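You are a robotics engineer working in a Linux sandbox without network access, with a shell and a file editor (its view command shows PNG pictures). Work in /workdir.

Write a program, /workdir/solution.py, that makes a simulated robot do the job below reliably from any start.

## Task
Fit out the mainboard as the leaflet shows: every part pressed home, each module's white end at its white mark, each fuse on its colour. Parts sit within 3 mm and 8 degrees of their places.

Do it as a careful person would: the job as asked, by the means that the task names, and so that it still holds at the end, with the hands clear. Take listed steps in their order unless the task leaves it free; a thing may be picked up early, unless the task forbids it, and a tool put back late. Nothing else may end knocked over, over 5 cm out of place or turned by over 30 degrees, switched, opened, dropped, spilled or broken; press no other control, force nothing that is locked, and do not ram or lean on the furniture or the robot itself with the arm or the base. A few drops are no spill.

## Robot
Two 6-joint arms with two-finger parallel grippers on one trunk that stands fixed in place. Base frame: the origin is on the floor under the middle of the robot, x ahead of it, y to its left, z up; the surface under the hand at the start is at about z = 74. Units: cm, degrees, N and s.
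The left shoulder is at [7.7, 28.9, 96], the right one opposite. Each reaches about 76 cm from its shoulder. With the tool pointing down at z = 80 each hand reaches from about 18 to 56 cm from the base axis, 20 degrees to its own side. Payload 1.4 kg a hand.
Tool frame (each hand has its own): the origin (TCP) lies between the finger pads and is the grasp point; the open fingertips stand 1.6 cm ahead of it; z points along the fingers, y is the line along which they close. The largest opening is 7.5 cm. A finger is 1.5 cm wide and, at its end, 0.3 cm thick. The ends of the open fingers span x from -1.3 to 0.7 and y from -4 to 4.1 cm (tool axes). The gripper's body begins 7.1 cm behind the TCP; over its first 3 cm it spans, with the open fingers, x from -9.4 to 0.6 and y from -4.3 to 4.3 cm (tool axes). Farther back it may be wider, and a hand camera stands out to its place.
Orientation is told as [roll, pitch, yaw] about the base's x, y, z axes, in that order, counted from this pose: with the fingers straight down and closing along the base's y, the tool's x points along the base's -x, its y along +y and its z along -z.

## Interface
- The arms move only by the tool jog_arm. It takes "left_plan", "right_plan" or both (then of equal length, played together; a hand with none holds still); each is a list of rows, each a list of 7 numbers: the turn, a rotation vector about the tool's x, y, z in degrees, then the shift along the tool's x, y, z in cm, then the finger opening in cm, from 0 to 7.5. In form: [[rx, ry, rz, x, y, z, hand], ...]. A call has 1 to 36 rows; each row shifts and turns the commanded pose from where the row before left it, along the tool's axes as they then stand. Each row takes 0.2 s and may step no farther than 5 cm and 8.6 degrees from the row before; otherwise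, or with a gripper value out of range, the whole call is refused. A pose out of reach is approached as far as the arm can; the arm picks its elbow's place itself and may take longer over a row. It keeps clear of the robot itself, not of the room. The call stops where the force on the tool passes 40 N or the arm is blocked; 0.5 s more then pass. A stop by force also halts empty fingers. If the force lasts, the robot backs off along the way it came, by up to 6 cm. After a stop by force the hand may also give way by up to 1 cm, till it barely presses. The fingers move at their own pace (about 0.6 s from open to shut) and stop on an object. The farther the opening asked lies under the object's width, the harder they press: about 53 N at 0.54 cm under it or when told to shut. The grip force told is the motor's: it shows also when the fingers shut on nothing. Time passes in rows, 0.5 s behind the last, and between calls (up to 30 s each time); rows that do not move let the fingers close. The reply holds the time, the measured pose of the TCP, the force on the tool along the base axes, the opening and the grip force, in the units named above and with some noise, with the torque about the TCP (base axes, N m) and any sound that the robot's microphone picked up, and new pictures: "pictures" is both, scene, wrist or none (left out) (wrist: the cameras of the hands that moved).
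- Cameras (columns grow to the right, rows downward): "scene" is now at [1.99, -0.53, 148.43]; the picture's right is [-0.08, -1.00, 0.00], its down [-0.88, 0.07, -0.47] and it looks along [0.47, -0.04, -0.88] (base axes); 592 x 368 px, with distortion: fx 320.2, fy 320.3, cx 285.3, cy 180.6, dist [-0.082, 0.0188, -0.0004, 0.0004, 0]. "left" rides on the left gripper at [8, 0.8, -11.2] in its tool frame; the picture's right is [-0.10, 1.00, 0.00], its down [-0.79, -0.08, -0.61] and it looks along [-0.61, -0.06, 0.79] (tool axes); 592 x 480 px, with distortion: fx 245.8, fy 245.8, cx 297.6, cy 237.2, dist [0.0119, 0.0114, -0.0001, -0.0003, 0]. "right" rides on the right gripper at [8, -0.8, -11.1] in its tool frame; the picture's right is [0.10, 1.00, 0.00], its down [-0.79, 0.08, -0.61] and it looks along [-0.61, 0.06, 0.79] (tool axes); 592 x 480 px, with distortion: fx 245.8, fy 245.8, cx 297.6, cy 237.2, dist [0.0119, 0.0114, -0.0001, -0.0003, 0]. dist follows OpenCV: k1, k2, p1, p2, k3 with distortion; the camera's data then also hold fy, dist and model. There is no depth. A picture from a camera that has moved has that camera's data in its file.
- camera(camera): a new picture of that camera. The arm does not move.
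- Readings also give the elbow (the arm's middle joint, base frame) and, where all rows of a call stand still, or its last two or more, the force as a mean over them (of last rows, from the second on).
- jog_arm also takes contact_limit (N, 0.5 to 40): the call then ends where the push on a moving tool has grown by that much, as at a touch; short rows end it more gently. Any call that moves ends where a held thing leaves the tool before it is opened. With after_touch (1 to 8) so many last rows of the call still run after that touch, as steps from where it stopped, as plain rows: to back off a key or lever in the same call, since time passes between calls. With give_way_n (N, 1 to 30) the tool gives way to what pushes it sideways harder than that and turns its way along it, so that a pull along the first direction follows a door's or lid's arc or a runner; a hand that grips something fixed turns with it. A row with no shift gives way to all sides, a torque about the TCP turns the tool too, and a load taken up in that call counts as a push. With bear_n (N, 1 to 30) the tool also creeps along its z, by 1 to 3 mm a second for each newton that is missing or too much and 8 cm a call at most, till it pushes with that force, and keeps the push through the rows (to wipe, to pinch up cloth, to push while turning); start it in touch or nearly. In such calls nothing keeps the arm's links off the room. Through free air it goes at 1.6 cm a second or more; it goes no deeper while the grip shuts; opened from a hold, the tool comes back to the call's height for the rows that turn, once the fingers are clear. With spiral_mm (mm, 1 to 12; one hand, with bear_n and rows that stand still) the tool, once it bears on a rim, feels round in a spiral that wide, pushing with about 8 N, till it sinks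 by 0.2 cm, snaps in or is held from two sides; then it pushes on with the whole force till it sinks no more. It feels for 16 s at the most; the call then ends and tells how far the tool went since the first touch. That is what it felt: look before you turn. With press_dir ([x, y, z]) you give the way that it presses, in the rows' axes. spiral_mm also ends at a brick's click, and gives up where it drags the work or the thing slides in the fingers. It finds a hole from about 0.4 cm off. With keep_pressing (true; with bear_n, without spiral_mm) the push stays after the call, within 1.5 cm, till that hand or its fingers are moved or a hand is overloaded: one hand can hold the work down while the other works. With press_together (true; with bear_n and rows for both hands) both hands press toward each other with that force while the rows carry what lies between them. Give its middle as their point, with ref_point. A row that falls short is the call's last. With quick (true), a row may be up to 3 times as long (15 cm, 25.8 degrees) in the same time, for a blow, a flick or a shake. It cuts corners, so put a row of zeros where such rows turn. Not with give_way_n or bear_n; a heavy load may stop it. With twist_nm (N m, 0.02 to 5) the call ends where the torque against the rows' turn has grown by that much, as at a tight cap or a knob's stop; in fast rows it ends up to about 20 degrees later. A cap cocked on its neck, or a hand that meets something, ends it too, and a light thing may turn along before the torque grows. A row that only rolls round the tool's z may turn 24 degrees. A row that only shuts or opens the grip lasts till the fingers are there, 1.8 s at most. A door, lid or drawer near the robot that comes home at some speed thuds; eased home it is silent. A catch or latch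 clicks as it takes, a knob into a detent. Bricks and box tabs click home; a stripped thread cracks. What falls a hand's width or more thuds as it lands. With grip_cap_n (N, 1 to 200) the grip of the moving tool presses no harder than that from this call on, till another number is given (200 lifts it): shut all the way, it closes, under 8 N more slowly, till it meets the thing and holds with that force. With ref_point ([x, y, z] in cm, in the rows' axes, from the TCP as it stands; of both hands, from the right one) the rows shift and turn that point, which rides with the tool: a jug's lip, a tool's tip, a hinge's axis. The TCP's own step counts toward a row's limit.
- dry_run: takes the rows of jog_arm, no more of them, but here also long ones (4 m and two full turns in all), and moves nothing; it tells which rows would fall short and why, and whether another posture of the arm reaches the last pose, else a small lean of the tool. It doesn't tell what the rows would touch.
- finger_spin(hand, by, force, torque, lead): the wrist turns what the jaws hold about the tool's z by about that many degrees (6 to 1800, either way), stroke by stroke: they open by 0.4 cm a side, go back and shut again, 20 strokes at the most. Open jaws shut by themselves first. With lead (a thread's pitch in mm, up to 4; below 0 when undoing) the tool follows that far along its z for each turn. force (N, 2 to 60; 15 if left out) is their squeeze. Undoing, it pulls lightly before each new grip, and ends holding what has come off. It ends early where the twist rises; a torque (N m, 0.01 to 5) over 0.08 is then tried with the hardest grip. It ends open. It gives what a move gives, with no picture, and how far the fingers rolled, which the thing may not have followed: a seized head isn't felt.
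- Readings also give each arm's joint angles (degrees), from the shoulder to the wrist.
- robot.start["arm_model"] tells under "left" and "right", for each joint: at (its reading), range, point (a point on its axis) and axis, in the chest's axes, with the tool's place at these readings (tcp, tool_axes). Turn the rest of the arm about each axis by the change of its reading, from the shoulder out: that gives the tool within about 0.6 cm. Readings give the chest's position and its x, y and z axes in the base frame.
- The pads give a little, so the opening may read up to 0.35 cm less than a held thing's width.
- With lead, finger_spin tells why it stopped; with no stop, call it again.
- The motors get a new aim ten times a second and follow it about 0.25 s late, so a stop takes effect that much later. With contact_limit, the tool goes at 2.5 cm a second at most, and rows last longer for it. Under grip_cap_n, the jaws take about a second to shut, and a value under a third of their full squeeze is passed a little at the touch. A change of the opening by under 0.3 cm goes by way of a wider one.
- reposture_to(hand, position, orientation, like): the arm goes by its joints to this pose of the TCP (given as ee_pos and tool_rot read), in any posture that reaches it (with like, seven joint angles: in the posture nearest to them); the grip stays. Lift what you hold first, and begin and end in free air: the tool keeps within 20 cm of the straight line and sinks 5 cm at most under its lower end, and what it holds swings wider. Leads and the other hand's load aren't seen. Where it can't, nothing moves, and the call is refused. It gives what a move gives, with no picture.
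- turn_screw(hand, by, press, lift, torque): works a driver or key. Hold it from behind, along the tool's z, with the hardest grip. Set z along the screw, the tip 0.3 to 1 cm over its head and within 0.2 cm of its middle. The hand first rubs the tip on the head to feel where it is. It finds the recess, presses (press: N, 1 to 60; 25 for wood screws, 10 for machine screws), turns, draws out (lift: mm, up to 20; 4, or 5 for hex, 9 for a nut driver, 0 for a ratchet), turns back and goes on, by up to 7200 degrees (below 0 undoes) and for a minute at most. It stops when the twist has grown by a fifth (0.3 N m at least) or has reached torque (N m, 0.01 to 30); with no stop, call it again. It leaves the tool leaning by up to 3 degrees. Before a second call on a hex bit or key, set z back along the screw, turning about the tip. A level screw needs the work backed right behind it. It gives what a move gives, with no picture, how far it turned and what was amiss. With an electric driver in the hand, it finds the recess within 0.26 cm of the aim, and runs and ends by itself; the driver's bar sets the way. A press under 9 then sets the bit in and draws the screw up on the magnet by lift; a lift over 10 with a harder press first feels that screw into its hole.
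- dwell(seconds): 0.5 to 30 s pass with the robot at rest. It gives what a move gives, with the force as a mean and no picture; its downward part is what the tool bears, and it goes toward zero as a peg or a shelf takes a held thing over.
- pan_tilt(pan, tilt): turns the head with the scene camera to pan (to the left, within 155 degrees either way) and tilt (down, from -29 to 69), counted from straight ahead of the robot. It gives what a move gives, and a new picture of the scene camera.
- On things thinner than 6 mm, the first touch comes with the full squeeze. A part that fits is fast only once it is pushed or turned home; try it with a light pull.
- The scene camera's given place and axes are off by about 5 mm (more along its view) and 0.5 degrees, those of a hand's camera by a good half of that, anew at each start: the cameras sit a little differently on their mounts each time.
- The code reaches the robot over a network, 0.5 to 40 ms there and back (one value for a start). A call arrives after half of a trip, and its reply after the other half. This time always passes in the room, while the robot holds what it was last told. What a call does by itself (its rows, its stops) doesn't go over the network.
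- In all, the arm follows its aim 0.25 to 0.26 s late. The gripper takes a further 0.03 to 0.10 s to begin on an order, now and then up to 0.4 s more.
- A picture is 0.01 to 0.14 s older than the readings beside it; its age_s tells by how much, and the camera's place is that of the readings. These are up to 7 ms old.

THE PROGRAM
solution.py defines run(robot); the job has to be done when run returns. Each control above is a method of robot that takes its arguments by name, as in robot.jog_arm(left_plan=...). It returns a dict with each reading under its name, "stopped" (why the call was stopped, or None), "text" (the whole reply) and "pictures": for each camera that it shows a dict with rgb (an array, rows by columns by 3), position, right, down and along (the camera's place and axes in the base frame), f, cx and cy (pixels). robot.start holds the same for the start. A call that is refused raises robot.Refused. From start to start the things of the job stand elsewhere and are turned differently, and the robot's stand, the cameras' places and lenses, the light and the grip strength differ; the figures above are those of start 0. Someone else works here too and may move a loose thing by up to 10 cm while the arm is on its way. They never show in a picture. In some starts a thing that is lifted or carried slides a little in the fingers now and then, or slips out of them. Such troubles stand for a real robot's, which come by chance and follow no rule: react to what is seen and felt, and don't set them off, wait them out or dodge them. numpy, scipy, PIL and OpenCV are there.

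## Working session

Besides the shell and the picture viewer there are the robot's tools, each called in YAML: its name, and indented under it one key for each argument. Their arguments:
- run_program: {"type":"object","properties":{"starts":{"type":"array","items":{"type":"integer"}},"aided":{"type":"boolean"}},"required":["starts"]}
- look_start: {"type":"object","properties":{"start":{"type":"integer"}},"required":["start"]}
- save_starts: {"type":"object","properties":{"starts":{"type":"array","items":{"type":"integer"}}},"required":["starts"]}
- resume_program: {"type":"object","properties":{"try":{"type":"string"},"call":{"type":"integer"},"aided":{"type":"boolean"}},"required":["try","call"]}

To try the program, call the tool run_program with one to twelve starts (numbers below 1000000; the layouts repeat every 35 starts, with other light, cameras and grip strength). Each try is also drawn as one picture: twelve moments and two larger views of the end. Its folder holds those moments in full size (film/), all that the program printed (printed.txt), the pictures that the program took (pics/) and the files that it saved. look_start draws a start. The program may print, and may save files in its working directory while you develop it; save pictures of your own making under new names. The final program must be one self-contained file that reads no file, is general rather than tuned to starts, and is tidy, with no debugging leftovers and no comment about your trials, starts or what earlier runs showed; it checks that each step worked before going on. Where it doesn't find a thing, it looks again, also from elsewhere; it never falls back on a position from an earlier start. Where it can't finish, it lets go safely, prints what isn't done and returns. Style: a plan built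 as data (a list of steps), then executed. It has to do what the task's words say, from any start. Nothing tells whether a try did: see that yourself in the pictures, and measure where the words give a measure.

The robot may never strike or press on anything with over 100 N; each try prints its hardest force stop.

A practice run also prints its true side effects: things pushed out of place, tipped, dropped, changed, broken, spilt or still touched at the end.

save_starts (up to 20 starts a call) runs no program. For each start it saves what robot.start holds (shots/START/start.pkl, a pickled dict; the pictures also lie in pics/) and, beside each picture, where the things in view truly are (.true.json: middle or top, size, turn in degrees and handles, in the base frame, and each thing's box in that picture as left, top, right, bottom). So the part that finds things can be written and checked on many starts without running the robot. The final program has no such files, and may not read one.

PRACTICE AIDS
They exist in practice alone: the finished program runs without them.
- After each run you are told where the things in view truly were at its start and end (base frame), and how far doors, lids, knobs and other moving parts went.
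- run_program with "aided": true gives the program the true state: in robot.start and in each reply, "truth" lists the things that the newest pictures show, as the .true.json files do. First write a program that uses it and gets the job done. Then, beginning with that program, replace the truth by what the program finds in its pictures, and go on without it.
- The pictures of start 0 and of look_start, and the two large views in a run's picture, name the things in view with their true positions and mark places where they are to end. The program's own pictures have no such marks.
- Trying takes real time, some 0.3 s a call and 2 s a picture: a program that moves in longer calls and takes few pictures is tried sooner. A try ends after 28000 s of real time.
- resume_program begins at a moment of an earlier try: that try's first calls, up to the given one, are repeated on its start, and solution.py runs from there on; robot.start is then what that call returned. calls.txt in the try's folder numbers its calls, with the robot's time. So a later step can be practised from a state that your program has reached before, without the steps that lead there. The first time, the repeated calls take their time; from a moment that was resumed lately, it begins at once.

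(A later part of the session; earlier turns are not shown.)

```bash
cd /workdir && cat src/s5_plan.py src/s6_bench.py
```

```text
# ------------------------------------------------------------------------------------- planning

class Ground:
    """How high things stand over the table, on a grid, for checking where the hand has room."""

    CORNER, CELL, CELLS = np.array([0.0, -62.0]), 0.1, (900, 1240)
    MARGINS = (0.1, 0.3, 0.6, 1.0, 1.6)

    def __init__(self, things, clutter=None):
        heights = np.full(self.CELLS, -1000, "f4")
        for corners in sorted((c for shape, pose in things for c in carry(pose, shape.corners)), key=lambda c: c[:, 2].max()):
            cv2.fillConvexPoly(heights, cv2.convexHull(self.cells(corners)[:, ::-1].copy()), float(corners[:, 2].max()))
        if clutter is not None:
            heights = np.maximum(heights, cv2.resize(clutter, self.CELLS[::-1], interpolation=cv2.INTER_NEAREST))
        self.tops, layers = heights, []
        for step in range(1, round(self.MARGINS[-1] / self.CELL) + 1):
            heights = cv2.dilate(heights, cv2.getStructuringElement((cv2.MORPH_RECT, cv2.MORPH_CROSS)[step % 2], (3, 3)))
            layers += [heights + margin for margin in self.MARGINS if round(margin / self.CELL) == step]
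        self.layers = np.array(layers)

    def cells(self, points):
        return np.clip((points[..., :2] - self.CORNER) / self.CELL + 0.5, 0, np.array(self.CELLS) - 1).astype("i4")

    def close_to(self, spot):
        """Whether anything stands within the widest margin of a spot."""
        return self.layers[-1][tuple(self.cells(spot))] > TABLE

    def floor(self, points):
        """The height over each point at which the hand can pass freely."""
        least = np.where(points[..., 0] < SHELF_EDGE + 2.8, SHELF_Z[1] + 2.2, TABLE + 3.5)
        return np.maximum(self.layers[-1][tuple(np.moveaxis(self.cells(points), -1, 0))], least)

    def level(self, spot):
        """The middling height of the surface around a spot."""
        row, column = self.cells(spot)
        return max(TABLE, float(np.median(self.tops[max(row - 8, 0):row + 9, max(column - 8, 0):column + 9])))

    def room(self, points):
        """For each set of points, how many of the margins all of them keep."""
        rows, columns = np.moveaxis(self.cells(points), -1, 0)
        return sum((points[..., 2] > layer[rows, columns]).all(-1).astype(int) for layer in self.layers)


def pointing(yaw, tilt, roll=0):
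    """The tool's orientation; a tilt below zero lowers the camera and sends the fingers away from it."""
    return turn(Z * yaw) @ turn(Y * tilt) @ turn(X * roll) @ TOOL_DOWN


def hand_points(opening):
    return np.vstack([fingers(opening, pitch=0.45).edge_points, fingers(opening).points, HAND.edge_points, HAND.points])


def above(tool, height):
    """A tool pose raised by some height and drawn out from under the shelf."""
    points = carry(shifted(tool, Z * height), hand_points(4))
    return shifted(tool, Z * height + X * max(0, SHELF_EDGE + 4 - points[points[:, 2] < SHELF_Z[1] + 3, 0].min(initial=99)))


def awkwardness(tools, opening, arms, ground):
    """For each arm and each of a stack of tool poses: how awkward it is; infinite where it can't be."""
    costs, ease = np.full((len(arms), len(tools)), np.inf), np.array([arm.ease(tools) for arm in arms])
    reached = ease.max(0) > 0
    tools, ease = tools[reached], ease[:, reached]
    points = carry_all(tools, hand_points(opening))
    shelf = np.hypot((points[..., 0] - SHELF_EDGE).clip(0), points[..., 2] - points[..., 2].clip(*SHELF_Z)).min(1)
    crowding = np.array([np.inf, 3, 1, 0.4, 0.1, 0])[ground.room(points)] + np.where(shelf > 1.3, 3 * (3.3 - shelf).clip(0), np.inf)
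    crowding += 3 * (TABLE + 1 - carry_all(tools, HAND.points)[..., 2].min(1)).clip(0)
    lean = np.degrees(np.arccos(np.clip(-tools[:, 2, 2], -1, 1)))
    cost = crowding + (lean / 45) ** 2 + 6 * abs(tools[:, 2, 1]) + 1.5 * np.exp(-np.maximum(ease, 0) / 4)
    costs[:, reached] = np.where(ease > 0, cost, np.inf)
    return costs


def natural(tools):
    """Whether the fingers close about level and come from above."""
    tilt = np.degrees(np.arctan2(tools[..., 2, 0], -tools[..., 2, 2]))
    return (abs(tools[..., 2, 1]) < 0.42) & (tilt > -49.5) & (tilt < 43.5)


class Holds:
    """All the ways to take a kind of part: across its x or its y, from every side in steps of 6 degrees."""

    def __init__(self, kind):
        self.kind, tools, self.axes = kind, [], []
        for yaw, tilt in itertools.product((0, 90, 180, 270), range(-180, 180, 6)):
            tool = frame(kind.grip, pointing(yaw, tilt)) @ frame(-Z)
            for rest in RESTS[kind]:
                if natural(rest @ tool):
                    short = (kind.lowest if upright(rest) else 0.02) - carry(rest @ tool, FINGERTIPS)[:, 2].min()
                    tool = shifted(tool, rest[2, :3] * (short if upright(rest) else max(short, 0)))
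            if kind is DRIVER and yaw % 180:
                tool = shifted(tool, Z * 0.2)
            if kind in FUSES.values() and abs(tilt) < 50:
                tool = shifted(tool, Z * max(0, kind.lowest - carry(tool, FINGERTIPS)[:, 2].min()))
            tools.append(tool)
            self.axes.append(1 - yaw // 90 % 2)
        self.tools, self.axes = np.array(tools), np.array(self.axes)
        self.risks = 1.2 * (self.axes == 0) * (kind is DRIVER)  # a driver's heat sink offers little to hold end on

    def costs(self, poses, arms, ground, play):
        """How awkward each hold is for each arm at each pose of the part, with the fingers `play` cm off it."""
        tools = np.asarray(poses)[:, None] @ self.tools
        costs = np.full((len(poses), len(arms), len(self.tools)), np.inf)
        for axis in (0, 1):
            where = np.nonzero(natural(tools) & (self.axes == axis))
            costs[where[0], :, where[1]] = awkwardness(tools[where], self.kind.widths[axis] + 2 * play, arms, ground).T
        return costs + self.risks

    def like(self, hold):
        """From 0 to 1: how nearly each hold comes from the same side as a given one."""
        return np.exp((self.tools[:, :3, :3] * self.tools[hold, :3, :3]).sum((1, 2)) * 8 - 24)


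@dataclass(frozen=True)
class Style:
    """A way to come at a part.  A skew grip is by its corners, and good only for moving it elsewhere."""
    play: float  # how far each open finger stands off it
    skew: float
    cost: float

    def aim(self, part):
        """The pose for which the hold is taken."""
        pivot = carry(part.pose, part.kind.grip)
        return frame(pivot, turn(Z * self.skew)) @ frame(-pivot) @ part.pose

    def clearance(self, kind):
        return self.play + 0.5 * abs(np.sin(np.radians(self.skew))) * (kind.shape.high - kind.shape.low).max()


@dataclass
class Move:
    arm: Arm
    hold: int
    style: Style
    stop: np.ndarray  # where to set the part down for another grip; None if it goes straight in
    seat: np.ndarray


HOLDS = {kind: Holds(kind) for kind in KINDS}
STYLES = [Style(0.8, 0, 0), Style(0.5, 0, 1.2), Style(0.28, 0, 3),
          *[Style(0.5, side * skew, 2 + skew / 12) for skew in (12, 25, 40, 55) for side in (-1, 1)]]
RELEASE_PLAY, REGRIP_COST = 0.35, 2.5


def stopovers(rests, spots):
    return np.reshape([frame((*spot, TABLE), turn(Z * yaw)) @ rest for spot in spots for yaw in range(0, 360, 20) for rest in rests], (-1, 4, 4))


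def plan_move(part, seat, arms, ground, spots, penalties):
    """The next move of a part toward its seat, or None; `penalties` adds to the cost of each arm and hold."""
    kind, holds, seats = part.kind, HOLDS[part.kind], lookalikes(part.kind, seat)
    takes = np.array([holds.costs([style.aim(part)], arms, ground, style.clearance(kind))[0] + style.cost + penalties
                      for style in STYLES])
    plug_in = holds.costs([shifted(pose, Z * 0.3) for pose in seats], arms, ground, RELEASE_PLAY)
    plug_in += 6.0 * (holds.tools[:, 2, 0] < -0.5) if kind in FUSES.values() else 1.0 * (holds.axes == 0)
    finish, doubt = plug_in.min(0), 5 * (not upright(part.pose) and ground.close_to(part.middle))
    direct = takes + finish + np.reshape([np.inf if style.skew else doubt for style in STYLES], (-1, 1, 1))
    by_stop = np.full_like(direct, np.inf)
    if spots and direct.min() > takes.min() + finish.min() + REGRIP_COST:
        alike = max(RESTS[kind], key=lambda rest: rest[2, :3] @ part.pose[2, :3])
        stops = stopovers([alike] if upright(alike) or kind in FUSES.values() and abs(alike[2, 1]) > 0.9 else RESTS[kind], spots)
        handle = holds.costs(stops, arms, ground, STYLES[0].play) + penalties
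        for _ in range(4):
            onward = handle + (handle + finish).min((1, 2))[:, None, None] + REGRIP_COST
            finish = np.minimum(finish, onward.min(0))
        by_stop = takes + onward.min(0)
    costs = np.minimum(direct, by_stop)
    style, side, hold = best = np.unravel_index(costs.argmin(), costs.shape)
    P('plan', kind.name, 'cost', costs[best], 'take', takes[best])  #D
    if np.isinf(costs[best]):
        return None
    stop = stops[onward[:, side, hold].argmin()] if by_stop[best] < direct[best] else None
    return Move(arms[side], hold, STYLES[style], stop, seats[plug_in[:, side, hold].argmin()])


# ---------------------------------------------------------------------------------------- bench

def columns(places, heights):
    """The points at some heights over each of some places on the table."""
    return np.insert(places, 2, TABLE, -1)[..., None, :] + np.outer(heights, Z)


def cell(spot):
    """The index of the place nearest to a spot."""
    return tuple(((spot[:2] - Ground.CORNER) // 0.5).clip(0, np.array(Bench.PLACES.shape[:2]) - 1).astype(int))


class Bench:
    """What is known of the table and the things on it, and how to move over it."""

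    LEVELS, WALL, SLOPE = np.array([0, 0.8, 1.6, 2.4, 3.2, 4.5, 6]), 28.0, 1.6
    PLACES = Ground.CORNER + 0.5 * (np.moveaxis(np.indices((180, 248)), 0, -1) + 0.5)

    def __init__(self, robot):
        self.robot, self.arms = robot, [Arm(robot, "left"), Arm(robot, "right")]
        self.board, self.rack, self.loose, self.seated = None, None, [], []
        self.extent = self.inland = np.zeros(self.PLACES.shape[:2], bool)  # the places that may be, and surely are, on the table
        self.clutter = np.zeros(self.PLACES.shape[:2], "f4")  # how high other things stand on them
        self.busy, self.eyes = None, [np.zeros(3)]

    def fitted(self, board):
        return [(BOARD, board), *[(shape, board @ seat) for shape, seat in self.seated]]

    def things(self, but=None):
        board = [] if self.board is None else self.fitted(self.board)
        return [*board, *self.stand(), *[part.thing for part in self.loose if part is not but]]

    def ground(self, but=None):
        return Ground(self.things(but), np.where(self.clutter > 0, TABLE + self.clutter, -1000).astype("f4"))

    def way(self, arm, pose, points):
        """The poses by which a hand, with some points on it, gets to a pose over whatever lies between."""
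        ground, direct, routes = self.ground(), np.array(arm.route(pose)), []
        bow = np.sin(np.linspace(0, np.pi, len(direct))).clip(0) ** 0.5
        for detour in (0, -7, 7, -14):
            route = np.array([shifted(step, X * detour * share) for step, share in zip(direct, bow)])
            swept = carry_all(route, points)
            lifts = (ground.floor(swept) + 0.5 - swept[..., 2]).max(1).clip(0)
            route[:, 2, 3] += maximum_filter1d(lifts, 7)
            routes.append((lifts.max() + 0.8 * abs(detour) + max(0, -4 - arm.ease(route).min()), route))
        route = min(routes, key=lambda option: option[0])[1]
        P('  travel', [round(r[0], 1) for r in routes], len(route)) if routes[0][0] > 9 else 0  #D
        return [*route[:-1:2], route[-1], pose]

    def travel(self, arm, pose, grip=None, near=1.2):
        """Take a hand near to a pose, after parking the other."""
        if self.busy not in (None, arm):
            self.park(self.busy)
        self.busy = arm
        points = np.vstack([hand_points(arm.opening), *([carry(grip.held, grip.kind.shape.points)] if grip else [])])
        arm.rebase()
        for _ in range(3):
            arm.follow(arm.lead(self.way(arm, pose, points), 3 if grip else 4.8), rest=1)
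            arm.rebase()
            miss = twist_between(arm.tool, pose)
            if norm(miss[:3]) < near and norm(miss[3:]) < 3 * near:
                return
            P('  missed', miss)  #D
        raise Stopped(f"the {arm.side} hand fell short")

    def glide(self, arm, pose):
        """Travel to a pose to look from, for which coming near is good enough."""
        arm.opening = WIDEST
        with suppress(Stopped):
            self.travel(arm, pose, near=5)

    def free_spots(self, ground, count=14):
        """Some well spread places on the bare table, as roomy and as handy for the arms as can be had."""
        free = self.inland & (cv2.resize(ground.layers[0], self.extent.shape[::-1], interpolation=cv2.INTER_AREA) < -999)
        room, spots = cv2.distanceTransform(free.astype("u1"), cv2.DIST_L2, 5) * 0.5, []
        merit = np.where(room > 3.2, np.minimum(room, 6) - 0.1 * norm(self.PLACES - [36, self.board[1, 3] / 2]), -np.inf)
        while len(spots) < count and merit.max() > -np.inf:
            spots.append(self.PLACES[np.unravel_index(merit.argmax(), merit.shape)])
            merit[norm(self.PLACES - spots[-1]) < 5] = -np.inf
        return spots

    def park(self, arm):
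        self.busy = arm
        self.travel(arm, frame((23, 0, TABLE + 25) + 47 * arm.outward, pointing(30 * arm.outward[1], 0)), near=5)
        self.busy = None

    def outlooks(self, arm, points):
        """Safe poses for a hand to look from, and how well, from 0 to 1, each one shows each point."""
        grid = itertools.product(range(20, 64, 6), range(-12, 40, 7), (11, 18), range(-75, 76, 30), (15, 0, -15, -30), (-15, 0, 15))
        poses = np.array([frame((x, 0, TABLE + z) + y * arm.outward, pointing(*angles)) for x, y, z, *angles in grid])
        poses = poses[arm.ease(poses) > 5]
        hands = carry_all(poses, np.vstack([HAND.points, fingers(WIDEST).points]))
        poses = poses[(hands[..., 2] > self.ground().floor(hands) + 1.5).all(1)]
        local = (points - poses[:, None, :3, 3]) @ poses[:, :3, :3]
        return poses, arm.field.sees(local, 20) * plainness(points - carry_all(poses, arm.mount[None, :3, 3]))

    def set_up(self):
        """Find the board from above, then calibrate both arms on it; give the pictures taken."""
        for arm in self.arms:
            arm.find_fingers([self.robot.start["pictures"][arm.side]])
            self.park(arm)
        for pan, tilt in ((0, 58), (15, 50), (-15, 50), (0, 67)):
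            picture = self.robot.pan_tilt(pan=pan, tilt=tilt)["pictures"]["scene"]
            overview = View(picture, camera_pose(picture))
            found = locate_board(overview, frame((48, 0, TABLE)), 18, range(-12, 13, 6))
            P('overview', found.share, found.count, found.pose[:3, 3], turn_of(found.pose))  #D
            if found.share > 0.6:
                break
        else:
            raise Trouble("the board is not to be seen")
        self.board = rough = frame((*found.pose[:2, 3], TABLE), turn(Z * turn_of(found.pose)[2]))
        self.find_table(overview)
        sightings, shots = [], []
        for arm in self.arms:
            poses, merits = self.outlooks(arm, carry(self.board, [(x, y, DECK) for x in (-6, 0, 6) for y in (-9, 0, 9)]))
            poses = poses[((merits > 0).sum(1) >= 7) & (merits.sum(1) > 2.2)]
            postures = arm.angles(poses) * [2, 2, 2, 1, 1, 0.4]
            chosen, pictures = [norm(postures - postures.mean(0)).argmin()], []
            while len(chosen) < 7:
                chosen.append(norm(postures[:, None] - postures[chosen]).min(1).argmax())
            P('calibration views', len(poses))  #D
            for pose in poses[chosen]:
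                self.glide(arm, pose)
                pictures.append(arm.picture())
                shots.append((arm, arm.read, pictures[-1]))
                view = arm.view(pictures[-1], arm.read)
                found = locate_board(view, self.board, 4)
                P(arm.side, found.share, found.count, twist_between(self.board, found.pose))  #D
                if found.share > 0.6 and found.count > 150:
                    sightings.append((arm, arm.read, inverse(view.pose) @ found.pose))
                    self.board = calibrate(self.arms, rough, sightings)
            arm.find_fingers(pictures)
        self.board = calibrate(self.arms, rough, sightings)
        overview.pose = self.board @ inverse(rough) @ overview.pose
        P('calibrated', self.board[:3, 3], turn_of(self.board), *[arm.errors[:7] for arm in self.arms])  #D
        self.find_table(overview)
        return [arm.view(picture, read) for arm, read, picture in shots]

    def find_table(self, view):
        """Mark the places on the table, and wall off those where the leaflet, leaning back, hides its far edge."""
        bare = view.shows_table(columns(self.PLACES, np.arange(0, 60, 2)), [(BOARD, self.board)])
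        _, labels, stats, _ = cv2.connectedComponentsWithStats(bare[..., 0].astype("u1"))
        largest = (labels == 1 + stats[1:, cv2.CC_STAT_AREA].argmax()).astype("u1")
        table = cv2.fillConvexPoly(0 * largest, cv2.convexHull(cv2.findNonZero(largest)), 1)
        walled = (~bare.any(-1) & (self.PLACES[..., 0] > self.board[0, 3] + 8)).astype("u1")
        walled = cv2.morphologyEx(walled, cv2.MORPH_OPEN, np.ones((5, 5)))
        behind = maximum_filter1d(0.5 * walled.cumsum(0), 17, axis=1)
        self.clutter = (walled * np.minimum(1 + self.SLOPE * behind, self.WALL)).astype("f4")
        self.extent = cv2.dilate(table, np.ones((13, 13))) > cv2.dilate(walled, np.ones((5, 5)))
        self.inland = cv2.erode(table, np.ones((5, 5))) > 0
        self.chart([view], self.extent)

    def chart(self, views, region):
        """Set how high unknown things stand: up to where the bare table shows through the air above them."""
        region = region & self.inland
        points = columns(self.PLACES[region], self.LEVELS)
        seen, clear = np.zeros((2, *points.shape[:2]))
        for view in views:
            steep = unit(points - view.eye)[..., 2] < -0.5
            seen += steep & view.sees(points)
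            clear += steep & view.shows_table(points, self.things())
        empty = (clear >= np.maximum(1, 0.3 * seen)) | (self.LEVELS == self.LEVELS[-1])
        self.clutter[region] = np.where(seen[:, 0] > 0, self.LEVELS[empty.argmax(1)], self.clutter[region])

    def scan(self, points, enough):
        """Views, from new places if possible, that between them show points about `enough` well."""
        options = [(arm, *self.outlooks(arm, points)) for arm in self.arms]
        shown, chosen = np.zeros(len(points)), []
        while len(chosen) < 12:
            gains = [(np.minimum(shown + merits, enough) - shown).sum(1) * (1 if arm is self.busy else 0.9)
                     * (0.6 + 0.08 * norm(carry_all(poses, arm.mount[None, :3, 3]) - self.eyes).min(1).clip(0, 5))
                     for arm, poses, merits in options]
            side = np.argmax([gain.max() for gain in gains])
            arm, poses, merits = options[side]
            best = gains[side].argmax()
            if gains[side][best] < 0.015 * enough * len(points):
                break
            chosen.append((arm, poses[best]))
            shown = np.minimum(shown + merits[best], enough)
            self.eyes.append(carry(poses[best], arm.mount[:3, 3]))
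        P('scan', len(chosen), 'cover', np.percentile(shown / enough, [1, 5, 20, 50]))  #D
        views = []
        for arm, pose in sorted(chosen, key=lambda choice: (choice[0] is not self.busy, choice[0].side, choice[1][0, 3])):
            self.glide(arm, pose)
            views.append(arm.look())
        return views

    def survey(self, centre, radius, kinds, awry=True, views=()):
        """Find anew what lies within a radius of a point."""
        region = self.extent & (norm(self.PLACES - centre[:2]) < radius)
        stride, enough = (5, 0.8) if radius > 15 else (3, 2.4)
        views = [*views, *self.scan(columns(self.PLACES[::stride, ::stride][region[::stride, ::stride]], [1])[:, 0], enough)]
        self.loose = [part for part in self.loose if part.kind not in kinds or not region[cell(part.middle)]]
        dump('survey', (views, [], self.board, self.extent, self.clutter, [(a.errors, a.mount, a.given_mount) for a in self.arms], centre, radius, [(s, p) for s, p in self.seated], self.rack, [(p.kind.name, p.pose) for p in self.loose]))  #D
        self.find_rack(views, region)
        self.find_parts(views, region, kinds, awry)
        self.chart(views, region)

    def find_rack(self, views, region):
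        """Fit the fuse stand to the best of the white patches of about its size."""
        found = []
        for view in views:
            for _, spot, area in view.blobs([("white",)], self.fitted(self.board), TABLE + 0.5):
                if 14 < area < 55 and region[cell(spot)] and view.merit(spot) > 0.25:
                    pose, patch = frame((*spot[:2], TABLE)), Patch(view, spot + (CUBE - 0.5) * [11, 11, 1], 1.5, cells=80)
                    tries = [patch.slide(RACK, spun(pose, RACK, angle), {PAINT["black"]: 4}) for angle in range(0, 180, 6)]
                    rack = fit(RACK, max(tries, key=lambda m: m[0])[1], [view], (), [0.6, 0.6, 0.15, 0.5, 0.5, 5], (5, 3, 2, 2))
                    found.append((rack.share * min(1, rack.count / 120) * patch.agreement(RACK, rack.pose, "white"), rack.pose))
        P('racks', np.array([q for q, _ in found]), [pose[:2, 3].round(1).tolist() for q, pose in found if q > .4][:3]); LAST['racks'] = found  #D
        best, pose = max(found, key=lambda rack: rack[0], default=(0, None))
        self.rack = pose if best > 0.4 else self.rack

    def strays(self, view, things):
        """The hue, place and merit of each patch in a view that may be a part other than some known things."""
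        patches = [(hue, spot, view.merit(spot) * min(area, 1.5)) for hue, spot, area in view.blobs(HUES, things, TABLE + 1)
                   if 0.3 < area < 10 and self.extent[cell(spot)] and view.merit(spot) > 0.3]
        rings = np.reshape([spot for _, spot, _ in patches], (-1, 1, 3)) + [3 * turn(Z * angle)[0] for angle in range(0, 360, 20)]
        in_the_open = view.shows_table(rings, things).sum(1) > 0.4 * view.sees(rings).sum(1)
        return list(itertools.compress(patches, in_the_open))

    def find_parts(self, views, region, kinds, awry):
        """Add the parts of some kinds that lie in a region; with `awry` also toppled ones and those on the board."""
        seeds, tried = [], []
        for view in views:
            board = view.mask([carry(self.board, BOARD.points)], 0)
            seeds += [(view, hue, spot, merit) for hue, spot, merit in self.strays(view, self.things_in(view) if awry else self.things())
                      if region[cell(spot)] and (awry or not view.read_off(board, view.project(spot)[0]))]
        supports = Ground([*self.fitted(self.board), *self.stand()])
        for view, hue, spot, _ in sorted(seeds, key=lambda seed: -seed[3]):
            pixel = view.project(spot)[0]
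            known = [part for part in self.loose if part.kind.hue in hue
                     and cv2.pointPolygonTest(view.outline(around(*part.thing, 0.3)), pixel, False) > 0]
            if known or sum(its_hue is hue and norm(spot - its_spot) < 2 for its_hue, its_spot in tried) >= 2:
                continue
            tried.append((hue, spot))
            middle = view.on_level(pixel, supports.level(spot) + 0.7)
            witnesses = sorted((other for other in views if other is not view and other.merit(middle) > 0.2),
                               key=lambda other: -other.merit(middle + 2.4 * (CUBE - 0.5)).mean())[:3]
            leaning = supports.close_to(spot)
            guesses = [(kind, pose) for kind in kinds if kind.hue in hue for pose in attitudes(kind, awry, leaning)]
            part = guesses and identify([view, *witnesses], middle - 0.7 * Z, guesses, self.things(), leaning)
            P('seed', spot[:2], len(guesses), len(witnesses), part and (part.kind.name, part.middle, round(part.quality, 2))); LAST.setdefault('found', []).append((view, part, self.things()))  #D
            if part and part.quality > 0.6 and all(norm(part.middle - other.middle) > 1.2 for other in self.loose):
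                self.loose.append(Part(part.kind, part.pose, part.quality, awry or part.kind in FUSES.values()))

    def stand(self):
        return [] if self.rack is None else [(RACK, self.rack)]

    def things_in(self, view):
        """The known things, with the board where a view has it."""
        return [*self.fitted(self.see_board(view, self.board)), *self.stand(), *[part.thing for part in self.loose]]

    def see_board(self, view, guess, others=()):
        """The board's pose as a view has it."""
        others = [*self.fitted(guess)[1:], *others]
        found = fit(BOARD, guess, [view], others, [0.6, 0.6, 0.6, 1, 1, 1], (10, 7, 5, 3, 2, 2))
        if found.share < 0.55 and found.count > 40:
            found = max(found, locate_board(view, guess, 1.8, others=others), key=lambda option: option.share)
        P('  board', found.share, found.count, twist_between(guess, found.pose))  #D
        return found.pose
```

```bash
cd /workdir && cat src/s7_job.py
```

```text
# ------------------------------------------------------------------------------------------ job

@dataclass(frozen=True)
class Step:
    name: str
    kind: Kind
    at: tuple  # the socket's middle on the board

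    @property
    def seat(self):
        return frame((*self.at, self.kind.rim - self.kind.depth))


PLAN = [
    Step("screen module", SCREEN, (-4.2, 4.3)),
    Step("processor module", PROCESSOR, (-4.0, 8.5)),
    *[Step(f"driver module {n}", DRIVER, (1.2, y)) for n, y in enumerate(AXES_Y, 1)],
    *[Step(f"relay {n}", RELAY, (x, -0.5)) for n, x in enumerate(RELAY_X, 1)],
    *[Step(f"{colour} fuse", FUSES[colour], (-4.0, y)) for colour, y in FUSE_Y.items()],
    *[Step(f"terminal plug {n}", PLUG, (5.55, y)) for n, y in enumerate(AXES_Y, 1)],
]


def sight_slack(view, point, along, across, angle):
    """A fit's slack that differs along the line of sight, where a picture tells least, and across it."""
    ray = unit(point - view.eye)
    slack = np.diag([across ** 2] * 3 + [angle ** 2] * 3)
    slack[:3, :3] += (along ** 2 - across ** 2) * np.outer(ray, ray)
    return slack


class Grip:
    """A part in a hand."""

    def __init__(self, arm, kind, axis, pose):
        """`axis` is the part's own axis along which the flat pads hold it square and in their middle, if any."""
        self.arm, self.kind, self.axis, self.held = arm, kind, axis, inverse(arm.tool) @ pose
        way = Y if axis is None else self.held[:3, axis] * np.sign(self.held[1, axis])
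        pivot = carry(self.held, kind.grip)
        self.held = frame(pivot * [1, 0, 1], turn(np.degrees(np.cross(way, Y)))) @ frame(-pivot) @ self.held

    @property
    def pose(self):
        return self.arm.tool @ self.held

    def tool_for(self, pose):
        return pose @ inverse(self.held)

    def refit(self, view, others, along, across, angle, start=np.zeros(6)):
        """Fit the part in the hand, letting it slide and pivot between the pads, from a twist in the tool's axes."""
        shape, closing, pivot = self.kind.shape, self.arm.tool[:3, 1], frame(carry(self.held, self.kind.grip))
        tightness = np.linalg.inv(sight_slack(view, carry(self.pose, shape.middle), along, across, angle))
        tightness[:3, :3] += np.outer(closing, closing) / 0.04 ** 2
        tightness[3:, 3:] += (np.eye(3) - np.outer(closing, closing)) / 0.4 ** 2
        pose = self.arm.tool @ pivot @ nudge(start) @ inverse(pivot) @ self.held
        return fit(shape, pose, [view], others, np.linalg.inv(tightness), (4, 3, 2, 2))

    def feel(self):
        """Make sure that the fingers' opening suits the part."""
        if self.arm.gap < 0.25:
            raise Trouble(f"the {self.kind.name} is not in the hand")
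        if self.axis is not None and not -0.5 < self.arm.gap - self.kind.widths[self.axis] < 0.45:
            raise Trouble(f"the {self.kind.name} is not square in the fingers")

    def check(self, view, others, fresh=False):
        """Follow the part if it has moved in the fingers, as it may well have if the grip is `fresh`."""
        kind, small = self.kind, self.kind in FUSES.values()
        self.feel()
        if self.axis is None:
            return
        poses = [self.refit(view, others, *slack).pose for slack in ((0.002, 0.004, 0.1), (0.15 if fresh else 0.05, 0.25, 2))]
        merits = [judge(view, kind, pose, others) + bonus for pose, bonus in zip(poses, (0 if fresh else 0.07, 0))]
        if max(merits) < 0.55:
            ray = unit(carry(self.pose, kind.grip) - view.eye) @ self.arm.tool[:3, :3]
            for slide, angle in itertools.product((-0.7, -0.35, 0, 0.35, 0.7), (0,) if small else (-14, 0, 14)):
                start = np.r_[slide * unit(np.cross(ray, Y)), Y * angle]
                poses.append(self.refit(view, others, 0.08 if small else 0.2, 0.25, 2 if small else 6, start).pose)
                merits.append(judge(view, kind, poses[-1], others) - 0.1)
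        P('  held', np.array(merits[:2]), max(merits), np.argmax(merits), twist_between(self.held, inverse(self.arm.tool) @ poses[np.argmax(merits)]), 'gap', self.arm.gap)  #D
        self.held = inverse(self.arm.tool) @ poses[np.argmax(merits)]


class Job(Bench):
    """Moves the parts from the table into their sockets."""

    def __init__(self, robot):
        super().__init__(robot)
        self.grip, self.doubt, self.move = None, None, None

    def wanted(self):
        return [kind for kind in KINDS if any(step.kind is kind for step in PLAN[len(self.seated):])]

    def recognise(self, view, part):
        """Bring a part's pose up to date from a close view; tell whether it lies much as was thought."""
        kind, before, others = part.kind, part.pose, self.things(part)
        supports = Ground([*self.fitted(self.board), *self.stand()])
        leaning, spot = part.awry and supports.close_to(part.middle), np.r_[part.middle[:2], foot(*part.thing)]
        guesses = [(kind, pose) for pose in [shifted(before, -spot), *attitudes(kind, part.awry, leaning)]]
        found = identify([view], spot, guesses, others, leaning, 2)
        P('hover', found and found.quality, found and twist_between(before, found.pose), LAST['options']); snap(G, view, [(found or part).thing], 'hover'); dump('hover', (kind.name, view, self.busy.tool, self.busy.gap, (found or part).pose, others))  #D
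        if not found or found.quality < 0.58:
            self.loose.remove(part)
            raise Trouble(f"the {kind.name} is no longer where it was")
        part.pose = max(lookalikes(kind, found.pose), key=lambda pose: np.trace(inverse(before) @ pose))
        return norm(turn_of(inverse(before) @ part.pose)) < 9

    def make_sure_of_room(self, view, spot):
        """Raise the alarm if a part has turned up near a spot."""
        ground = self.ground()
        for _, stray, _ in self.strays(view, self.things()):
            if norm(stray - spot) < 5.5 and not ground.close_to(stray):
                self.clutter[cell(stray)] = 2.4
                raise Trouble("something new lies in the way")

    def take(self, part, move):
        """Pick a part up, unless it turns out to lie so that another hold may suit it better."""
        arm, style, kind = move.arm, move.style, part.kind
        shape, holds = kind.shape, HOLDS[kind]
        width = kind.widths[holds.axes[move.hold]]

        def target():
            return style.aim(part) @ holds.tools[move.hold]

        def tips_at(height):
            return shifted(target(), Z * (height - carry(target(), FINGERTIPS)[:, 2].min()))

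        def look():
            view = arm.look()
            poses = [part.pose, Patch(view, around(*part.thing, 0.2), 0.9, others).slide(*part.thing)[1]]
            poses = [fit(shape, pose, [view], others, sight_slack(view, part.middle, 0.3, 0.3, 1.5), (5, 3, 2, 2)).pose for pose in poses]
            merits = [judge(view, kind, pose, others) for pose in poses]
            old = part.pose  #D
            part.pose = poses[int(merits[1] > merits[0] + 0.03)]
            P('look', np.array(merits), twist_between(old, part.pose), 'tips over foot', carry(arm.tool, FINGERTIPS)[:, 2].min() - foot(*part.thing), 'F', arm.lift, 'off', twist_between(target(), arm.tool)); snap(G, view, [part.thing], 'look'); dump('look', (kind.name, view, arm.tool, arm.gap, part.pose, others))  #D
            if max(merits) < 0.35:
                raise Trouble(f"the {kind.name} is not between the fingers")
            return twist_between(target(), arm.tool)

        arm.opening = min(width + 2 * style.clearance(kind) + 1.8, WIDEST)
        self.travel(arm, above(target(), 5.5))
        view = arm.look()
        if not self.recognise(view, part):
            return
        self.make_sure_of_room(view, part.middle)
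        arm.opening, others = min(width + 2 * style.clearance(kind), WIDEST), self.things(part)
        for _ in range(3):
            arm.move(tips_at(carry(part.pose, shape.points)[:, 2].max() + 0.5), pace=1, rest=1)
            off = look()
            arm.rebase()
            if norm(off[:2]) < 0.6 * style.play:
                break
        tips = carry(target(), FINGERTIPS)[:, 2]
        if tips.min() < foot(*part.thing) + 0.25:
            for _ in range(3):
                arm.press(tips_at(foot(*part.thing) - 0.1), FINGERTIPS[tips.argmin()], [2, 4], rise=1.5)
                if norm(look()[:2]) < 0.25:
                    break
                arm.move(tips_at(foot(*part.thing) + 1.5), rest=1)
                arm.rebase()
            else:
                arm.press(tips_at(foot(*part.thing) - 0.1), FINGERTIPS[tips.argmin()], [2, 4], rise=1.5)
            arm.move(rest=1)
        else:
            arm.move(shifted(target(), Z * 0.1), pace=0.4, rest=1)
            for _ in range(3):
                if twist_between(target(), arm.tool)[2] < 0.15:
                    break
                arm.rebase()
                arm.move(target(), pace=0.3, rest=1)
            look()
        self.loose.remove(part)
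        grip, opening = Grip(arm, kind, None if style.skew else holds.axes[move.hold], part.pose), arm.opening
        arm.set_opening(0)
        try:
            grip.feel()
        except Trouble:
            arm.set_opening(opening)
            raise
        self.grip = grip
        arm.rebase()
        arm.move(shifted(arm.tool, Z * 2), above(arm.tool, 3), pace=1, rest=1)
        view = arm.look()
        self.grip.check(view, others, fresh=True)
        snap(G, view, [(shape, self.grip.pose)], 'held'); dump('held', (kind.name, view, arm.tool, arm.gap, self.grip.pose, others))  #D

    def let_go(self):
        arm, self.grip = self.grip.arm, None
        arm.move(rest=1)
        arm.set_opening(arm.gap + 2 * RELEASE_PLAY + 0.1)
        arm.rebase()
        arm.move(shifted(arm.tool, Z * 3), pace=0.9, rest=1)

    def set_down(self, pose, wary=True):
        """Put the held part on the table."""
        grip, arm, kind = self.grip, self.grip.arm, self.grip.kind
        self.travel(arm, grip.tool_for(shifted(pose, Z * 3)), grip)
        if wary:
            view = arm.look()
            grip.check(view, self.things())
            view.covered |= view.mask([around(kind.shape, grip.pose, 0.3)], 3)
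            self.make_sure_of_room(view, pose[:3, 3])
        underside = (*carry(pose, kind.shape.middle)[:2], TABLE)
        arm.press(grip.tool_for(shifted(pose, -Z * 0.3)), carry(grip.held @ inverse(pose), underside), [2, 4], rise=1.5)
        P('set down', arm.lift, twist_between(pose, grip.pose))  #D
        self.loose.insert(0, Part(kind, shifted(pose, (grip.pose - pose)[:3, 3] * [1, 1, 0]), awry=not upright(pose)))
        self.let_go()

    def unload(self):
        """Put the held part down wherever that is easiest."""
        grip, ground = self.grip, self.ground()
        stops = stopovers(RESTS[grip.kind], self.free_spots(ground))
        tools = grip.tool_for(stops)
        costs = awkwardness(tools, grip.arm.gap + 1.2, [grip.arm], ground)[0] + 20 * ~natural(tools) - stops[:, 2, 2]
        costs += 3 * (TABLE - carry_all(tools, FINGERTIPS)[..., 2].min(1)).clip(0) + 0.03 * norm(tools[:, :3, 3] - grip.arm.tool[:3, 3])
        self.set_down(stops[costs.argmin()], wary=False)

    def gauge(self, seat, guess):
        """The board as seen from here, how far the held part is from its seat, and the line of sight to it."""
        grip, arm, kind = self.grip, self.grip.arm, self.grip.kind
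        view = arm.look()
        seen = self.see_board(view, guess, [(kind.shape, grip.pose)])
        grip.check(view, self.fitted(seen))
        off = twist_between(seat, inverse(seen) @ grip.pose)
        P('gauge', 'off', off, 'F', arm.lift, true_near(carry(grip.pose, kind.shape.middle))); snap(G, view, [(kind.shape, grip.pose), (BOARD, seen)], 'gauge'); dump('gauge', (kind.name, view, arm.tool, arm.gap, grip.pose, self.fitted(seen), seat))  #D
        return seen, off, unit(carry(grip.pose, kind.shape.middle) - view.eye) @ seen[:3, :3]

    def plug_in(self, seat):
        """Line the held part up over its socket, push it in and let go; `seat` is its pose on the board."""
        grip, arm, kind, bias = self.grip, self.grip.arm, self.grip.kind, np.zeros(6)

        def goal(height):
            return grip.tool_for(board @ frame(seat[:3, 3] + probe + bias[:3] + Z * height, turn(bias[3:]) @ seat[:3, :3]))

        def nearest(off, ray, low, high):
            """The least distance from the socket's axis, between two heights, that the picture allows."""
            places = off[:3] + np.linspace(-0.3, 0.3, 13)[:, None] * ray
            return np.hypot(norm(places[:, :2]), places[:, 2] - places[:, 2].clip(low, high)).min()

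        self.travel(arm, grip.tool_for(self.board @ shifted(seat, Z * (kind.depth + 2))), grip)
        board = self.gauge(seat, self.board)[0]
        unsure = unit(np.cross(arm.tool[:3, 1] @ board[:3, :3], Z))
        probes = itertools.cycle(np.outer([0, 0.15, -0.15, 0.28, -0.28], unsure))
        probe = next(probes)
        for attempt in range(14):
            if arm.ease(goal(0)) < -4 or not self.ground().room(carry(goal(0.6), hand_points(arm.gap))):
                raise Trouble(f"the {kind.name} sits too badly in the fingers")
            arm.press(goal(kind.depth - 0.15), grip.held[:3, 3], np.linspace(0.5, 5, 10), rise=2.2, stir=0.3, twist=1)
            seen, off, ray = self.gauge(seat, board)
            off[:3] -= probe
            on_rim = off[2] > kind.depth - 0.35
            if nearest(off, ray, 0.15, kind.depth + 0.05) < 0.17:
                to_hand = inverse(arm.tool) @ shifted(seen, Z * 0.25)
                arm.push(goal(kind.depth - 0.3), grip.held[:3, 3])
                seen, pushed, its_ray = self.gauge(seat, arm.tool @ to_hand)
                P('PUSHED', kind.name, 'try', attempt, 'sink', off[2] - pushed[2], 'z', pushed[2], 'near', nearest(pushed, its_ray, -0.1, 0.3))  #D
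                if off[2] - pushed[2] > 0.2 and nearest(pushed, its_ray, -0.1, 0.3) < 0.15 + norm(probe):
                    break
                probe = next(probes) if on_rim and norm(off[:2]) < 0.12 else probe
            off[:3] += ray * np.clip((on_rim * kind.depth - off[2]) / ray[2], -0.3, 0.3)
            gain = max(0.5, 0.85 - 0.1 * attempt) if on_rim else min(0.45, 0.35 / norm(off[:2]))
            bias -= off * [gain, gain, 0, 0.5, 0.5, 0.5]
        else:
            raise Trouble(f"the {kind.name} does not enter its socket")
        arm.press(goal(0), grip.held[:3, 3], [10, 0])
        self.let_go()

    def inspect(self, arm, kind, seat):
        """Find a part at its seat by looking from two sides."""
        pose, views = self.board @ seat, [arm.look()]
        middle, others = carry(pose, kind.shape.middle), self.fitted(self.board)
        poses, merits = self.outlooks(arm, middle[None])
        sights = unit(carry_all(poses, arm.mount[None, :3, 3])[:, 0] - middle)
        parallax = norm(np.cross(sights, unit(views[0].eye - middle))).clip(0, 0.65)
        self.glide(arm, poses[(merits[:, 0] * parallax - 0.001 * norm(arm.angles(poses) - arm.angles(arm.tool))).argmax()])
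        views.append(arm.look())
        for view in views:
            view.pose = self.board @ inverse(self.see_board(view, self.board, [(kind.shape, pose)])) @ view.pose
        rough = identify(views, pose[:3, 3], [(kind, shifted(pose, -pose[:3, 3]))], others, True, 1.0)
        poses = [fit(kind.shape, start, views, others, [0.3, 0.3, 0.3, 3, 3, 3], (3, 2, 2)).pose
                 for start in [pose, shifted(pose, Z * 0.3), *([rough.pose] if rough else [])]]
        parts = [Part(kind, pose, np.mean([judge(view, kind, pose, others) for view in views]), True) for pose in poses]
        part = max(parts, key=lambda part: part.quality)
        P('seated?', kind.name, np.array([p.quality for p in parts]), twist_between(self.board @ seat @ frame(kind.shape.middle), part.pose @ frame(kind.shape.middle)), true_near(part.middle)); [snap(G, view, [part.thing, *others], 'seated') for view in views]; dump('seated', (kind.name, views, self.board, part.pose, others, seat))  #D
        if part.quality < 0.45:
            raise Trouble(f"the {kind.name} is not in its socket")
        return part

    def press_home(self, part):
        """Push on the top of a plugged part with the shut fingertips."""
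        over = np.r_[part.kind.grip[:2], 5]
        top, options = carry(part.pose, over - Z * part.kind.shape.cast(over, -Z[None])[0]), []
        for yaw, tilt in itertools.product(range(-40, 41, 20), range(-40, 21, 10)):
            tip = FINGERTIPS.mean(0) if tilt == 0 else min(FINGERTIPS, key=lambda tip: pointing(yaw, tilt)[2] @ tip)
            options.append((frame(top, pointing(yaw, tilt)) @ frame(-tip), tip))
        costs = awkwardness(np.array([tool for tool, _ in options]), 0, self.arms, self.ground())
        side, best = np.unravel_index((costs - [[0.3 * (arm is self.busy)] for arm in self.arms]).argmin(), costs.shape)
        if np.isinf(costs[side, best]):
            return
        arm, (tool, tip) = self.arms[side], options[best]
        arm.opening = 0
        self.travel(arm, shifted(tool, Z * 2.5))
        seen = self.see_board(arm.look(), self.board, [part.thing])
        tool = seen @ inverse(self.board) @ shifted(tool, -Z * 0.15)
        for _ in range(5):
            arm.press(tool, tip, [1, 2, 4], rise=2)
            seen = self.see_board(arm.look(), seen, [part.thing])
            off = carry(self.board @ inverse(seen) @ arm.tool, tip) - top
            P('pressing', off)  #D
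            if norm(off[:2]) < 0.25:
                arm.push(tool, tip)
                break
            tool = shifted(tool, off * [-0.7, -0.7, 0])
        arm.move(shifted(tool, Z * 4), rest=1)

    def make_fast(self, kind, seat):
        """Press a plugged part until it is home, and tell whether it is; if not, it counts as loose again."""
        for attempt in range(3):
            part = self.inspect(self.busy, kind, seat)
            off = twist_between(self.board @ seat @ frame(kind.shape.middle), part.pose @ frame(kind.shape.middle))
            if attempt == 2 or off[2] < 0.1 + 0.04 * attempt and norm(off[3:]) < 4.5 or norm(off[:2]) > 0.3 or norm(off[3:]) > 14:
                break
            self.press_home(part)
        if norm(off[:3]) < 0.23 and norm(off[3:]) < 6.5:
            self.seated.append((kind.shape, seat))
            return True
        print(f"the {kind.name} sits wrongly")
        P('!!!!! sits wrongly', off)  #D
        self.loose.insert(0, part)
        return False

    def advance(self, step, penalties):
        """Bring the best of the parts that suit a step one move nearer to its socket; tell whether it got there."""
        parts = [part for part in self.loose if part.kind is step.kind]
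        if not parts:
            self.survey(self.board[:3, 3], 50, [step.kind])
        for part in sorted(parts, key=lambda part: -part.quality):
            ground = self.ground(part)
            self.move = plan_move(part, self.board @ step.seat, self.arms, ground, self.free_spots(ground), penalties)
            if self.move:
                T = part.pose @ HOLDS[part.kind].tools[self.move.hold]; P('=====', step.name, self.move.arm.side, 'axis', HOLDS[part.kind].axes[self.move.hold], 'tilt', np.degrees(np.arctan2(T[2, 0], -T[2, 2])), part.middle, part.quality, self.move.style, 'stop', None if self.move.stop is None else self.move.stop[:2, 3])  #D
                self.take(part, self.move)
                break
        else:
            for part in parts[:1]:
                self.survey(part.middle, 6, self.wanted())
        if self.grip and self.move.stop is not None:
            self.set_down(self.move.stop @ inverse(self.move.style.aim(part)) @ part.pose)
        elif self.grip:
            seat = inverse(self.board) @ self.move.seat
            self.plug_in(seat)
            return self.make_fast(step.kind, seat)
        return False

    def recover(self):
        """Free the working hand, and look anew at the place where things went wrong."""
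        arm = self.busy
        if carry(arm.tool, FINGERTIPS)[:, 2].min() < TABLE + 5.5:
            with suppress(Stopped):
                arm.move(shifted(arm.tool, Z * 3), above(arm.tool, 4), pace=1, rest=1)
        if self.grip and arm.gap > 0.3:
            self.unload()
            self.doubt = self.loose[0].middle
        self.grip = None
        self.survey(self.doubt, 12, self.wanted())
        self.doubt = None

    def do(self, step):
        penalties = np.zeros((len(self.arms), len(HOLDS[step.kind].tools)))
        for _ in range(16):
            try:
                if self.doubt is not None:
                    self.recover()
                elif self.advance(step, penalties):
                    return
            except Trouble as trouble:
                print(f"{step.name}: {trouble}")
                P('!!!!!', step.name, trouble)  #D
                if self.move and self.doubt is None:
                    penalties[self.arms.index(self.move.arm)] += HOLDS[step.kind].like(self.move.hold)
                self.doubt = self.busy.tool[:3, 3]
        raise Trouble(f"giving up on the {step.name}")

    def withdraw(self):
        """Put down whatever is still held and take both hands clear of the work."""
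        with suppress(Trouble):
            if self.grip:
                self.unload()
        with suppress(Trouble):
            if self.busy:
                self.park(self.busy)


def run(robot):
    robot = Rec(robot)  #D
    job = Job(robot)
    try:
        views = job.set_up()
        job.survey(job.board[:3, 3], 36, KINDS, False, views)
        for step in PLAN:
            job.do(step)
    except (Trouble, robot.Refused) as trouble:
        print(trouble)
    job.withdraw()
    missing = [step.name for step in PLAN[len(job.seated):]]
    print("Not done: " + ", ".join(missing) if missing else "The mainboard is fitted out.")
```

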